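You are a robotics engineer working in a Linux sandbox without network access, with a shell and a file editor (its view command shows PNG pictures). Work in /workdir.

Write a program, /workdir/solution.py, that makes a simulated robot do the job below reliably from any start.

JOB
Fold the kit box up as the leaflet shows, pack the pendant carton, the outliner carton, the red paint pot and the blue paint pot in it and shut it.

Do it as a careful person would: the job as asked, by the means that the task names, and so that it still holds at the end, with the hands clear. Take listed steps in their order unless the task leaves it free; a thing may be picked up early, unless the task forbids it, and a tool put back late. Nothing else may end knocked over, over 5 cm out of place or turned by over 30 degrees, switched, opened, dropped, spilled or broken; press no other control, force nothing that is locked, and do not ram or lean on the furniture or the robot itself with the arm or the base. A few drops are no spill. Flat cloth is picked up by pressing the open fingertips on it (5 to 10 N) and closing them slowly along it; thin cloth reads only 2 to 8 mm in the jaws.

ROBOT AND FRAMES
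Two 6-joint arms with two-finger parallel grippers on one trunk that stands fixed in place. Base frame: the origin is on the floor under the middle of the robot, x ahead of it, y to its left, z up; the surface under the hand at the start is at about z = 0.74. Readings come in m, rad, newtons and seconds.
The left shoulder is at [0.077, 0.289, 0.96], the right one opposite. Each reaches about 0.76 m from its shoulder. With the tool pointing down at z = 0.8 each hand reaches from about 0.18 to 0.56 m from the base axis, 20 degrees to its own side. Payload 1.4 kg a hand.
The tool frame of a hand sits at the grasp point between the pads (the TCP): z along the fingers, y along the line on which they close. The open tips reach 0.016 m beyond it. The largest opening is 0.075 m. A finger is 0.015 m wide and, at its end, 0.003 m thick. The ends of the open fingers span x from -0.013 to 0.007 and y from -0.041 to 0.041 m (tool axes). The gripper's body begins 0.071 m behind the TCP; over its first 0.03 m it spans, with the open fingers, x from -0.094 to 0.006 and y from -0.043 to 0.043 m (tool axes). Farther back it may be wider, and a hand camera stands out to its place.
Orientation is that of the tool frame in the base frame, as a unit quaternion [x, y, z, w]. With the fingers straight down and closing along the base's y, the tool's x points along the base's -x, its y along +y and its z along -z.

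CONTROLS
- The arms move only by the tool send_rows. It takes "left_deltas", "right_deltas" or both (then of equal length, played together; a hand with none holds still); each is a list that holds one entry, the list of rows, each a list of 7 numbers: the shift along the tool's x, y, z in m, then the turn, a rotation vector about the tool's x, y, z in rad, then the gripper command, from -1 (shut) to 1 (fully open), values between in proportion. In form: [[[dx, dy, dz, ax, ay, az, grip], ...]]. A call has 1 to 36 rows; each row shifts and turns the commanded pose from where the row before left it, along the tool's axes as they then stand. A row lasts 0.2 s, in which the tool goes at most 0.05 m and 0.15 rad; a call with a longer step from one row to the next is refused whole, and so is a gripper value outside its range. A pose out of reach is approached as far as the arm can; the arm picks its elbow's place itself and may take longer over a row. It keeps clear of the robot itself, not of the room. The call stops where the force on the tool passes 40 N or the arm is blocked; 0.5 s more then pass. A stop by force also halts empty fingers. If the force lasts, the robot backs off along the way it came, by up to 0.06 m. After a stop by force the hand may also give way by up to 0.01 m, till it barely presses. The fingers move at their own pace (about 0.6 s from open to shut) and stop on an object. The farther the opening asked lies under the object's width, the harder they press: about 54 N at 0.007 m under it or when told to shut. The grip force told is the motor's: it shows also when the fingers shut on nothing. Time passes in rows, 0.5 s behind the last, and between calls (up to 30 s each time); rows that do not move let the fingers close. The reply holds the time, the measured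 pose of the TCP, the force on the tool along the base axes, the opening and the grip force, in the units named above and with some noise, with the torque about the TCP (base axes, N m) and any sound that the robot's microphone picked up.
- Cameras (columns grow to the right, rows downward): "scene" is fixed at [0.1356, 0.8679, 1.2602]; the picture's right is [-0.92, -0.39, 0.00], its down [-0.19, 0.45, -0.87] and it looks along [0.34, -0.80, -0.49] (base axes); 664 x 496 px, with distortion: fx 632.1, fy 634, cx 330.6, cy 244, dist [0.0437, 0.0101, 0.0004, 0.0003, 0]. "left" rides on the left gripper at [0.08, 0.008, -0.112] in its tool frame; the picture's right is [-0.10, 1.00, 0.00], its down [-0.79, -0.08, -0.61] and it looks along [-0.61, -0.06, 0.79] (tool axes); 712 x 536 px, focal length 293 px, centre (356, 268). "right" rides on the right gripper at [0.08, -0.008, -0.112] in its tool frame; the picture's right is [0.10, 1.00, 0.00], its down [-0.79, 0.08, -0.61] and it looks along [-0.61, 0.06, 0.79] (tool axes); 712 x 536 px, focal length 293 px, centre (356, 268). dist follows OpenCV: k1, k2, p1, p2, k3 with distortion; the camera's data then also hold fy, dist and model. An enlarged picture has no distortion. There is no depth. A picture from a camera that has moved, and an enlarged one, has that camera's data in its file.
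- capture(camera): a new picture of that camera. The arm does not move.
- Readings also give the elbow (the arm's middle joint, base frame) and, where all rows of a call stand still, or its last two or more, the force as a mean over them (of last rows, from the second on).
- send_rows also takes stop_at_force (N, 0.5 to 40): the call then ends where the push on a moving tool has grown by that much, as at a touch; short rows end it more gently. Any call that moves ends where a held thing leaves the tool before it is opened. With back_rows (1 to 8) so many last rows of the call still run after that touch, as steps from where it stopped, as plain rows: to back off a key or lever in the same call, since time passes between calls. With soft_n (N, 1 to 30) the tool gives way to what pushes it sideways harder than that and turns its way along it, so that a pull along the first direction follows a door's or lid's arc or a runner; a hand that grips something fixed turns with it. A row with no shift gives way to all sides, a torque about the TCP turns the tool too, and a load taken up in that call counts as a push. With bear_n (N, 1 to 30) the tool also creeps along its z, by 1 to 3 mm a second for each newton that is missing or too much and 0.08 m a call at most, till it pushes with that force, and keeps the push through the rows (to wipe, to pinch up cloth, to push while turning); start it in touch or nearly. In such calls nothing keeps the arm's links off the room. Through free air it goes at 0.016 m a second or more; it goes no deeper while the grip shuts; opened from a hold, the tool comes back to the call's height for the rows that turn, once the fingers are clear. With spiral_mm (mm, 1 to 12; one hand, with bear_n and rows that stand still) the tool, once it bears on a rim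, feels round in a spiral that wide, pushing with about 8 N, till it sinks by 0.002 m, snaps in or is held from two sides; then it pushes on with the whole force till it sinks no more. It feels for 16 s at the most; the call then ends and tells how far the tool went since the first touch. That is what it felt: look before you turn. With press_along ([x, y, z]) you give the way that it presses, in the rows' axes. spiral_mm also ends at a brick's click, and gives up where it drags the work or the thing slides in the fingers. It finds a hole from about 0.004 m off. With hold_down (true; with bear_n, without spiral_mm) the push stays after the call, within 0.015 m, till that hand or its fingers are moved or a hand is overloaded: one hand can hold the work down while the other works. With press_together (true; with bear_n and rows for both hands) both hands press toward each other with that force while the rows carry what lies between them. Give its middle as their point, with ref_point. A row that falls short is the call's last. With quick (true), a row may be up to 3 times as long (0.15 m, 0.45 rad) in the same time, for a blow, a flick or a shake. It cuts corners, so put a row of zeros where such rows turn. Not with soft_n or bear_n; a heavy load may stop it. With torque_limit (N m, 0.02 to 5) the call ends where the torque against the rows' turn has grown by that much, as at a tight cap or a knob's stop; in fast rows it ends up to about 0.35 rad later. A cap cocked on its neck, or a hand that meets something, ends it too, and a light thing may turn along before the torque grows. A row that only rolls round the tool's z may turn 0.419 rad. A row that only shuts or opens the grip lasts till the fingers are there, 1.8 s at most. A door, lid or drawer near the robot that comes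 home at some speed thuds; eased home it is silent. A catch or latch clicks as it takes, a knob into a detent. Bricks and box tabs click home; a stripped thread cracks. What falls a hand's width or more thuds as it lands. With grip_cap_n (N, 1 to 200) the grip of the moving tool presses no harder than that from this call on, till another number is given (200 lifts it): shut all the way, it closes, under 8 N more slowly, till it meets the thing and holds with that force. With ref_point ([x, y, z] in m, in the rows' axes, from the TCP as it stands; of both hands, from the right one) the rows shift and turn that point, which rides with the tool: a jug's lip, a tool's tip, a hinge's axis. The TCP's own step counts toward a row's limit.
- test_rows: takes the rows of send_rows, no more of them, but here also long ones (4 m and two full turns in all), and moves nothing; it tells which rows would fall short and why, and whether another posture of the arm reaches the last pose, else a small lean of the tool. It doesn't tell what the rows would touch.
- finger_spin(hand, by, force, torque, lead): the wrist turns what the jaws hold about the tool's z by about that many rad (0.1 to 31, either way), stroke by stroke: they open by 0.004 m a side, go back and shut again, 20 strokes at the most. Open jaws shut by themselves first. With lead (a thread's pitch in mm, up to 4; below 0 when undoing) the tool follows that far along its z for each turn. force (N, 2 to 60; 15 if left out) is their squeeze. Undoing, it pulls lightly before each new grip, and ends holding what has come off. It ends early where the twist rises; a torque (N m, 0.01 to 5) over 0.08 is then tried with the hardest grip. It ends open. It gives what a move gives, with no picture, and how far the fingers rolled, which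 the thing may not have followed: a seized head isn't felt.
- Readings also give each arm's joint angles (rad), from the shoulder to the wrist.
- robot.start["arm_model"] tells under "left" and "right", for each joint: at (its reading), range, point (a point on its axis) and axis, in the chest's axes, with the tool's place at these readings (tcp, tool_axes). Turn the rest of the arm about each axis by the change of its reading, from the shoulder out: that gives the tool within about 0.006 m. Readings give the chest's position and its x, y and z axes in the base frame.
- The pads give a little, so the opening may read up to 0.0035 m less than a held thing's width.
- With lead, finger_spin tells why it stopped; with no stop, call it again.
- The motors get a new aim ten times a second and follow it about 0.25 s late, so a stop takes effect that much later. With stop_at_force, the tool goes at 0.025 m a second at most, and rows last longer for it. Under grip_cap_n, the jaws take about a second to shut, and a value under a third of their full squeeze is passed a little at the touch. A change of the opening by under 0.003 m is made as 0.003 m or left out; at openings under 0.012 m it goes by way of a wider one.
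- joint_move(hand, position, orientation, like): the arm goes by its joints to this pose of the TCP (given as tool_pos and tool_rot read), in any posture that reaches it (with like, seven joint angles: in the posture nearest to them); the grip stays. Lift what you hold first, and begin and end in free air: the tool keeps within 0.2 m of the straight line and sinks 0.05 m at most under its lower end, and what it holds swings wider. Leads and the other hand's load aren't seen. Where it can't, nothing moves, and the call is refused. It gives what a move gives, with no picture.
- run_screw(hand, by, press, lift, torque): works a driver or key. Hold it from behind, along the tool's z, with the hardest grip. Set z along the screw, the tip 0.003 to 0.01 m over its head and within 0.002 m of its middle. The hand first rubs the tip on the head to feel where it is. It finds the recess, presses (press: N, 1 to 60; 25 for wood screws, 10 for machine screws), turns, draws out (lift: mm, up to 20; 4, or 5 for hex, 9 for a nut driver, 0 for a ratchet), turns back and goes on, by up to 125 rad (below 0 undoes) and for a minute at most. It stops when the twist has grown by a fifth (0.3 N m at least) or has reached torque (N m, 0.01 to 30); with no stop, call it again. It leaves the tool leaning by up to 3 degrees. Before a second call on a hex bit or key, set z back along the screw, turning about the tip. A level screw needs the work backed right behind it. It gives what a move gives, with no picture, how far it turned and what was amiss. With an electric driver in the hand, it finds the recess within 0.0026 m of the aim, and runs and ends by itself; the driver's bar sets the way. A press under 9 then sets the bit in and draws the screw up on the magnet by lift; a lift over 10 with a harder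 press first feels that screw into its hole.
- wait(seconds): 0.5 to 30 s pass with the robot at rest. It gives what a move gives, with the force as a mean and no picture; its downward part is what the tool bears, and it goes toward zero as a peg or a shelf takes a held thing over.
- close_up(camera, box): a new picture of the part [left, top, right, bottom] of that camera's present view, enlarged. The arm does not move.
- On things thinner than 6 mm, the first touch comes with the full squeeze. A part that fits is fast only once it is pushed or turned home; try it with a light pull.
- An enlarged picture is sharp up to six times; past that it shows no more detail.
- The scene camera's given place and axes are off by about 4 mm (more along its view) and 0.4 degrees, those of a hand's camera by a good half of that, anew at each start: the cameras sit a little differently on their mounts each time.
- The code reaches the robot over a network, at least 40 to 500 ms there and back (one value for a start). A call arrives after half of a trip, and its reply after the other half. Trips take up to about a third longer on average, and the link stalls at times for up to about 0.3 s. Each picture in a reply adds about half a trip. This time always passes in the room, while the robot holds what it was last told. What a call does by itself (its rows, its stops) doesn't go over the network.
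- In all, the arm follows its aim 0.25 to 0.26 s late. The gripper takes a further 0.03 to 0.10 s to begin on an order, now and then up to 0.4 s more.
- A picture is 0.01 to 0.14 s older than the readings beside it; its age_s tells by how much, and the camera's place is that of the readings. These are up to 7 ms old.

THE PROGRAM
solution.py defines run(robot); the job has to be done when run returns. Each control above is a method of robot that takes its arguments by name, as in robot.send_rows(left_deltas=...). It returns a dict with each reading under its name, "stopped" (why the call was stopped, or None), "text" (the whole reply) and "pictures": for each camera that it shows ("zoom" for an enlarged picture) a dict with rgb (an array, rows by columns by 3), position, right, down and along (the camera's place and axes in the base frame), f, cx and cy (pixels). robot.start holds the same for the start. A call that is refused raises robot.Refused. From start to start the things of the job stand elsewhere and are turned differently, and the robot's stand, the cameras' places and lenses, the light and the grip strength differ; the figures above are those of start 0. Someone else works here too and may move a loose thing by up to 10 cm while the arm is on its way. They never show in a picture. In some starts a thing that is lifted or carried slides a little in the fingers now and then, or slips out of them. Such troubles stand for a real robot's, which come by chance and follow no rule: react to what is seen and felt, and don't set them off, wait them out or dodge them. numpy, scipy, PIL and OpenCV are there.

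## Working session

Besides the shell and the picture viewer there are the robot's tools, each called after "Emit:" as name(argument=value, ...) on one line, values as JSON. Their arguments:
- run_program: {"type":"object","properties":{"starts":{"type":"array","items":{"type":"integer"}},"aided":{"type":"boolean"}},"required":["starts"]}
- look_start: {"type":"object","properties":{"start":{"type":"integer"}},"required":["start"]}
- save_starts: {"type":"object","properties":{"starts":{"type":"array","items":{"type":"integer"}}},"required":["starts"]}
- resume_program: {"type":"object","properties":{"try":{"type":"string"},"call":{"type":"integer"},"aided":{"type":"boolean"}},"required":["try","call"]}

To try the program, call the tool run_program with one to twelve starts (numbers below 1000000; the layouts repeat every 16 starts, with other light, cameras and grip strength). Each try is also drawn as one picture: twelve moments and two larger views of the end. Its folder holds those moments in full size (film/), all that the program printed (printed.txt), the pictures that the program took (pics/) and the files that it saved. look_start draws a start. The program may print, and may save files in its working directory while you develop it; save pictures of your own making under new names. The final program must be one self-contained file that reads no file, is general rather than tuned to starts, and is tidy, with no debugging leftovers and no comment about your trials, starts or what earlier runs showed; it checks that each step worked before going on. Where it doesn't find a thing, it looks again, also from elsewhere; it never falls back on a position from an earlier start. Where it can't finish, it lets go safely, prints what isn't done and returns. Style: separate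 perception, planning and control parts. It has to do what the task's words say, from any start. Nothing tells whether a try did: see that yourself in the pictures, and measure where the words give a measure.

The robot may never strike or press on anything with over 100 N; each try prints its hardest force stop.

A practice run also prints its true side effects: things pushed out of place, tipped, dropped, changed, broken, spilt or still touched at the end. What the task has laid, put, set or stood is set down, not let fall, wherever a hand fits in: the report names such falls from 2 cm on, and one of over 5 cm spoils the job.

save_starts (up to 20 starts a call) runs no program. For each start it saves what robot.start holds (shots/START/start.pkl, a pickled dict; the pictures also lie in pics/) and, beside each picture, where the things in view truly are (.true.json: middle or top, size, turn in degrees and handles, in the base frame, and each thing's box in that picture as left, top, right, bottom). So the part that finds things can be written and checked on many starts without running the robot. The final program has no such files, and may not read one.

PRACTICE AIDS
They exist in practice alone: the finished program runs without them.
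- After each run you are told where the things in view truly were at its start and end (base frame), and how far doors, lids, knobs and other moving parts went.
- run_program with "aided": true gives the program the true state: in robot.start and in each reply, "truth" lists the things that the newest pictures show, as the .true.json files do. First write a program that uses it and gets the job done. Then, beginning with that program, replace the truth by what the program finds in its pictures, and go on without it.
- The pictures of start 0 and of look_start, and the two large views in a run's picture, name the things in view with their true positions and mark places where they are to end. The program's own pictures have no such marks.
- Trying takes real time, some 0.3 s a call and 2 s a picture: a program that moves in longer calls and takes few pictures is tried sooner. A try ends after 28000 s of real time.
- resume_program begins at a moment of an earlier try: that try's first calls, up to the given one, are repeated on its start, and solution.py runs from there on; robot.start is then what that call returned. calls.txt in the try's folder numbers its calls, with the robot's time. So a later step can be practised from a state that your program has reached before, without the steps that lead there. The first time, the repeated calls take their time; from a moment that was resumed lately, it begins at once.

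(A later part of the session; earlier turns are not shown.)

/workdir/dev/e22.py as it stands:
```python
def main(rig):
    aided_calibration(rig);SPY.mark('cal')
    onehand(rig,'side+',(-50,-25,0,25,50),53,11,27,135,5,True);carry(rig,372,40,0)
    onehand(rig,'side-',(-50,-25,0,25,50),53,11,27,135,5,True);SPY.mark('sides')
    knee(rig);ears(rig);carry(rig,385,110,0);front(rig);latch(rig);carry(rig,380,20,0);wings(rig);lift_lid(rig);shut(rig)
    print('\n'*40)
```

```bash
cd /workdir && ls && wc -l src/*.py dev/e21.py dev/e22.py dev/aid.py t/c1.py t/c2.py
```

```text
bak
dev
dry.py
mk.sh
mont.py
ortho.py
pics
runs
shots
sim.py
solution.py
src
start0
t
v.sh
   82 src/a_geometry.py
  265 src/b_models.py
  534 src/d_planning.py
  396 src/e_control.py
   55 dev/e21.py
    6 dev/e22.py
   94 dev/aid.py
   18 t/c1.py
   37 t/c2.py
 1487 total
```

```bash
cd /workdir && cat src/a_geometry.py src/b_models.py
```

```text
"""Fold a mailer box from its flat blank, pack four things in it and shut it.

Lengths are in millimetres, forces in newtons, joint angles in radians, all other angles in degrees.
The parts: geometry, models (box, arm), perception, planning, control, and the job itself.
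"""
import itertools
from dataclasses import dataclass, field, replace

import cv2
import numpy as np
from scipy.spatial.transform import Rotation

# ======================================================================================
# Geometry
# ======================================================================================

X, Y, Z = np.eye(3)
DOWN = np.diag([-1.0, 1.0, -1.0])  # fingers down, closing along y


class Trouble(Exception):
    """A step of the job could not be done."""


def vec(*values):
    return np.array(values, float)


def unit(v):
    return v / np.linalg.norm(v, axis=-1, keepdims=True)


def sind(degrees):
    return np.sin(np.radians(degrees))


def cosd(degrees):
    return np.cos(np.radians(degrees))


def exp_rot(v):
    """Rotation matrices of rotation vectors, for any leading shape."""
    v = np.asarray(v, float)
    return Rotation.from_rotvec(v.reshape(-1, 3)).as_matrix().reshape(v.shape + (3,))


def log_rot(R):
    return Rotation.from_matrix(R.reshape(-1, 3, 3)).as_rotvec().reshape(R.shape[:-1])


def turn(axis, degrees):
    return exp_rot(np.radians(np.asarray(degrees, float))[..., None] * axis)


def apply(R, v):
    return np.einsum("...ij,...j->...i", R, v)


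def transposed(R):
    return np.swapaxes(R, -1, -2)


def tool_turn(yaw, lean_x=0.0, lean_y=0.0):
    """The tool pointing down, turned by yaw, its upper end leaning toward +x and +y."""
    return exp_rot(np.radians([-lean_y, lean_x, 0.0])) @ turn(Z, yaw) @ DOWN


def inside_polygon(polygon, points):
    a = np.asarray(polygon, float)
    b = np.roll(a, -1, 0)
    x, y = points[:, :1], points[:, 1:2]
    with np.errstate(divide="ignore", invalid="ignore"):
        crossing = (b[:, 0] - a[:, 0]) * (y - a[:, 1]) / (b[:, 1] - a[:, 1]) + a[:, 0]
    return (((a[:, 1] > y) != (b[:, 1] > y)) & (x < crossing)).sum(1) % 2 == 1


def block_distance(points, low, high):
    """Signed distance of points from an axis-aligned block."""
    out = np.maximum(low - points, points - high)
    return np.linalg.norm(np.maximum(out, 0), axis=-1) + np.minimum(out.max(-1), 0)


# ======================================================================================
# Model of the box
# ======================================================================================
# Box frame: origin on the table under the middle of the base, y toward the lid, z up.

CARD = 3.0  # thickness


@dataclass
class Panel:
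    parent: str
    pivot: tuple  # a point of its crease, in the flat blank
    axis: tuple  # direction of its crease
    outline: list


def mirrored(outline):
    return [(-x, y) for x, y in outline[::-1]]


def make_panels():
    def whole(half):
        return half + mirrored(half)

    panels = {
        "base": Panel("", (0, 0), (1, 0), whole([(76.5, -81.5), (76.5, 81.5)])),
        "front": Panel("base", (0, -81.5), (-1, 0), whole([(77.5, -134.5), (77.5, -81.5)])),
        "top": Panel("front", (0, -134.5), (-1, 0), whole([(73.5, -141.3), (73.5, -134.5)])),
        "inner": Panel("top", (0, -141.3), (-1, 0),
                       whole([(24, -191), (25.5, -194), (58, -194), (59.5, -191), (70.5, -191), (73.5, -141.3)])),
        "back": Panel("base", (0, 81.5), (1, 0), whole([(76.5, 81.5), (76.5, 134.5)])),
        "lid": Panel("back", (0, 134.5), (1, 0), whole([(72.3, 134.5), (72.3, 288)])),
        "flap": Panel("lid", (0, 288), (1, 0), whole([(67, 288), (56, 331)])),
    }
    side = [(76.5, -78.2), (129.5, -78.2), (129.5, 78.2), (76.5, 78.2)]
    ear = [(79.7, 78.2), (127.7, 78.2), (127.7, 119), (118, 137), (79.7, 137)]
    wing = [(72, 138.5), (81, 140), (90, 146), (99, 156), (108, 170), (117, 189), (117, 262), (72, 279)]
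    for sign, mark, placed in ((1, "+", list), (-1, "-", mirrored)):
        panels["side" + mark] = Panel("base", (76.5 * sign, 0), (0, -sign), placed(side))
        panels["back ear" + mark] = Panel("side" + mark, (0, 78.2), (1, 0), placed(ear))
        panels["front ear" + mark] = Panel("side" + mark, (0, -78.2), (-1, 0),
                                           placed([(x, -y) for x, y in ear[::-1]]))
        panels["wing" + mark] = Panel("lid", (72 * sign, 0), (0, -sign), placed(wing))
    return panels


PANELS = make_panels()


def family(name):
    """A panel and all that hang on it."""
    return [name] + [n for child, panel in PANELS.items() if panel.parent == name for n in family(child)]


def rest_angle(folded_to):
    """The angle that a crease springs back to after it was held for a while."""
    return 0.6 * folded_to


@dataclass
class Box:
    R: np.ndarray
    origin: np.ndarray
    angles: dict = field(default_factory=lambda: dict.fromkeys(PANELS, 0.0))

    def at(self, x, y, z):
        return self.origin + self.R @ vec(x, y, z)

    def local(self, points):
        return (points - self.origin) @ self.R

    def folded(self, angles):
        return replace(self, angles={**self.angles, **angles})

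    @property
    def yaw(self):
        return np.degrees(np.arctan2(self.R[1, 0], self.R[0, 0]))

    def moved(self, x, y, yaw):
        return replace(self, R=turn(Z, yaw), origin=vec(x, y, self.origin[2]))

    def toward(self, other, share):
        """The box on its way to the place of another."""
        x, y, _ = self.origin + share * (other.origin - self.origin)
        return self.moved(x, y, self.yaw + share * ((other.yaw - self.yaw + 180) % 360 - 180))

    def frames(self):
        """For each panel, the map (R, t) from the flat blank's mid-plane to the room."""
        frames = {"base": (self.R, self.at(0, 0, CARD / 2))}
        for name, panel in PANELS.items():
            if panel.parent:
                R, t = frames[panel.parent]
                fold, pivot = turn(vec(*panel.axis, 0), self.angles[name]), vec(*panel.pivot, 0)
                frames[name] = (R @ fold, R @ (pivot - fold @ pivot) + t)
        return frames

    def point(self, name, x, y, z=0.0):
        """Where a point of the flat blank is now."""
        R, t = self.frames()[name]
        return R @ vec(x, y, z) + t

    def crease(self, name):
        """A point of a panel's crease, its direction, the way out of the parent, the parent's normal."""
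        panel = PANELS[name]
        R, t = self.frames()[panel.parent]
        axis, normal = R @ vec(*panel.axis, 0), R[:, 2]
        return R @ vec(*panel.pivot, 0) + t, axis, np.cross(normal, axis), normal

    def distance(self, points, ignore=()):
        """Distance of points from the panels that are off the table."""
        nearest = np.full(points.shape[:-1], 999.0)
        for name, (R, t) in self.frames().items():
            outline = np.array(PANELS[name].outline, float)
            if name not in ignore and self.local(outline @ R[:, :2].T + t)[:, 2].max() > 2 * CARD:
                low, high = vec(*outline.min(0), -CARD / 2), vec(*outline.max(0), CARD / 2)
                nearest = np.minimum(nearest, block_distance((points - t) @ R, low, high))
        return nearest


# ======================================================================================
# Model of an arm
# ======================================================================================

HANDS = ("left", "right")
MOVING_JOINTS = [0, 1, 3, 4, 5, 6]  # the third of the seven readings never changes
STIFFNESS = vec(80, 80, 80, 10, 10, 10) * 1e3  # N mm / rad
DEAD_BAND = vec(0.007, 0.018, 0.013, 0.012, 0.011, 0.013)  # lag that the joints' friction causes
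WRIST_GIVE = vec(0, 0, 0, 12, 12, 0) * 1e-6  # rad / N mm that the motors do not read
MAX_OPENING = 75.0
TIP = vec(0, 0, 15.5)  # end of the shut fingers in the tool frame


def fingertip(side, opening, edge=0.0):
    """End of the pad of one finger (side +1 or -1) in the tool frame."""
    return TIP + vec(edge, side * opening / 2, 0)


def hand_spheres(opening):
    """Spheres (x, y, z, radius) in the tool frame that stand for the hand, the fingers' ends first."""
    spheres = []
    for height, thickness, back, count in ((1, 3, -6, 2), (12, 4.5, -17, 3), (25, 6, -30, 4), (42, 12, -50, 5),
                                           (58, 19, -70, 5), (70, 23, -85, 5)):
        radius = thickness / 2
        for x, side in itertools.product(np.linspace(6 - radius, back, count), (1, -1)):
            spheres.append((x, side * (opening / 2 + radius), TIP[2] - height, radius))
    spheres += [(x, y, -84, 20) for x in (-78, -44, -10) for y in (-26, 0, 26)]
    spheres += [(x, side * (opening / 2 + 10), -86, 16) for x in (-80, -8) for side in (1, -1)]
    spheres += [(-44, 0, z, 34) for z in (-115, -145, -178)] + [(-82, 0, -108, 20)]
    spheres += [(x, 0, -120, 12) for x in (10, 32, 54)] + [(86, 0, -114, 25)]
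    return np.array(spheres)


FINGER_ENDS = 10  # so many of the first spheres may touch the work


class Arm:
    """Kinematics in closed form, with this arm's own errors as far as they have been measured."""

    MOUNT, SHOULDER, UPPER, FOREARM, WRIST = vec(60, -300, 960), 20.0, 264.0, vec(-60, 245), 74.0
    TOOL = vec(44, 0, 166.3)
    ZERO_TURN = np.array([[1.0, 0, 0], [0, 0, 1], [0, -1, 0]])
    # joint offsets, tool offset, turn of the camera on its mount
    ERROR_SPREAD = np.r_[np.radians([1, 1, 1, 2.5, 2.5, 2.5]), 2, 2, 2, 0.005, 0.005, 0.005]

    def __init__(self, name, start):
        self.name = name
        self.mirror = vec(1, -1 if name == "left" else 1, 1)
        model = start["arm_model"][name]
        self.limits = np.array(model["range"])[MOVING_JOINTS].T
        self.limits[0, 2] = 0.45  # keeps the elbow bent
        self.start_joints = np.array(model["at"])[MOVING_JOINTS]
        self.errors = np.zeros(len(self.ERROR_SPREAD))
        p, R = self.pose(self.start_joints)
        picture = start["pictures"][name]
        self.lens = R.T @ (np.array(picture["position"]) * 1e3 - p)
        self.lens_turn = R.T @ camera_axes(picture)

    def chain(self, q):
        """Axes of the joints, a point on each, and the tool's pose, as the motors read them."""
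        q = np.asarray(q, float)
        R = exp_rot(q[..., :1] * Z)
        at = self.MOUNT + 0 * q[..., :3]
        axes, points = [R[..., 2]], [at]
        links = (self.SHOULDER * X, self.UPPER * Z, self.FOREARM[0] * X + self.FOREARM[1] * Z, self.WRIST * Z, 0 * X)
        for joint, (axis, link) in enumerate(zip((Y, Y, Y, X, Y), links), 1):
            at = at + R @ link
            axes.append(R @ axis)
            points.append(at)
            R = R @ exp_rot(q[..., joint, None] * axis)
        R = R @ self.ZERO_TURN
        m = self.mirror
        return (np.stack(axes, -2) * m * m[1], np.stack(points, -2) * m, (at + R @ self.TOOL) * m,
                R * np.outer(m, m))

    def pose(self, q):
        return self.chain(q)[2:]

    def joints(self, p, R):
        """Joint readings for a pose of the tool; nan where it is too far."""
        R = R * np.outer(self.mirror, self.mirror)
        wrist = p * self.mirror - R @ self.TOOL - self.MOUNT
        q1 = np.arctan2(wrist[..., 1], wrist[..., 0])
        Q = exp_rot(-q1[..., None] * Z) @ R @ self.ZERO_TURN.T
        q5 = np.arccos(np.clip(Q[..., 1, 1], -1, 1))
        q6 = np.arctan2(Q[..., 1, 0], -Q[..., 1, 2])
        pitch = np.arctan2(Q[..., 0, 1], Q[..., 2, 1]) % (2 * np.pi)
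        out = np.hypot(wrist[..., 0], wrist[..., 1]) - self.SHOULDER - self.WRIST * np.sin(pitch)
        up = wrist[..., 2] - self.WRIST * np.cos(pitch)
        forearm = np.linalg.norm(self.FOREARM)
        with np.errstate(invalid="ignore"):
            bend = np.arccos((out ** 2 + up ** 2 - self.UPPER ** 2 - forearm ** 2) / (2 * self.UPPER * forearm))
        q2 = np.arctan2(out, up) - np.arctan2(forearm * np.sin(bend), self.UPPER + forearm * np.cos(bend))
        q3 = bend - np.arctan2(*self.FOREARM)
        return np.stack([q1, q2, q3, pitch - q2 - q3, q5, q6], -1)

    def torques(self, q, force, point):
        """Joint torques with which a point of the tool exerts a force."""
        axes, points, p, R = self.chain(q)
        arms = (p + apply(R, point))[..., None, :] - points
        return (axes * np.cross(arms, np.asarray(force)[..., None, :])).sum(-1)

    def dead_band(self, q):
        """The lag from friction, which grows with the load on shoulder and elbow."""
        points = self.chain(q)[1]
        stretch = np.clip((np.linalg.norm((points[4] - points[0])[:2]) - 350) / 130, -1, 1)
        return DEAD_BAND * (1 + stretch * vec(0, 0.45, 0.3, 0, 0, 0))

    def misreading(self, q, errors):
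        return errors[:6] + WRIST_GIVE * self.torques(q, -9.0 * Z, vec(-44, 0, -100))

    def true_pose(self, q, errors=None):
        errors = self.errors if errors is None else errors
        p, R = self.pose(q + self.misreading(q, errors))
        return p + R @ errors[6:9], R

    def true_joints(self, p, R):
        """Joint readings at which the tool truly has this pose."""
        true = self.joints(p - R @ self.errors[6:9], R)
        known = np.nan_to_num(true)
        return true - self.misreading(known - self.errors[:6], self.errors)

    def camera_pose(self, q, errors=None):
        errors = self.errors if errors is None else errors
        p, R = self.true_pose(q, errors)
        return p + R @ self.lens, R @ exp_rot(errors[9:12]) @ self.lens_turn

    def margin(self, q):
        """Distance from the nearest joint limit; negative beyond it."""
        return np.nan_to_num(np.minimum(q - self.limits[0], self.limits[1] - q), nan=-9.0).min(-1)

    def spheres(self, q, opening):
        """Middles and radii of the spheres that stand for hand and arm."""
        axes, points, p, R = self.chain(np.nan_to_num(q) + self.errors[:6])
        hand = hand_spheres(opening)
        middles = [p[..., None, :] + hand[:, :3] @ transposed(R)]
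        elbow, wrist = points[..., 2:3, :], points[..., 3:4, :]
        middles.append(points[..., 4:5, :] - 62 * self.mirror[1] * axes[..., 4:5, :])
        middles.append(wrist + (elbow - wrist) * np.linspace(0, 1, 5)[:, None])
        return np.concatenate(middles, -2), np.r_[hand[:, 3], 42, 42, 40, 40, 40, 44]


def camera_axes(picture):
    return Rotation.from_matrix(np.array([picture["right"], picture["down"], picture["along"]]).T).as_matrix()
```

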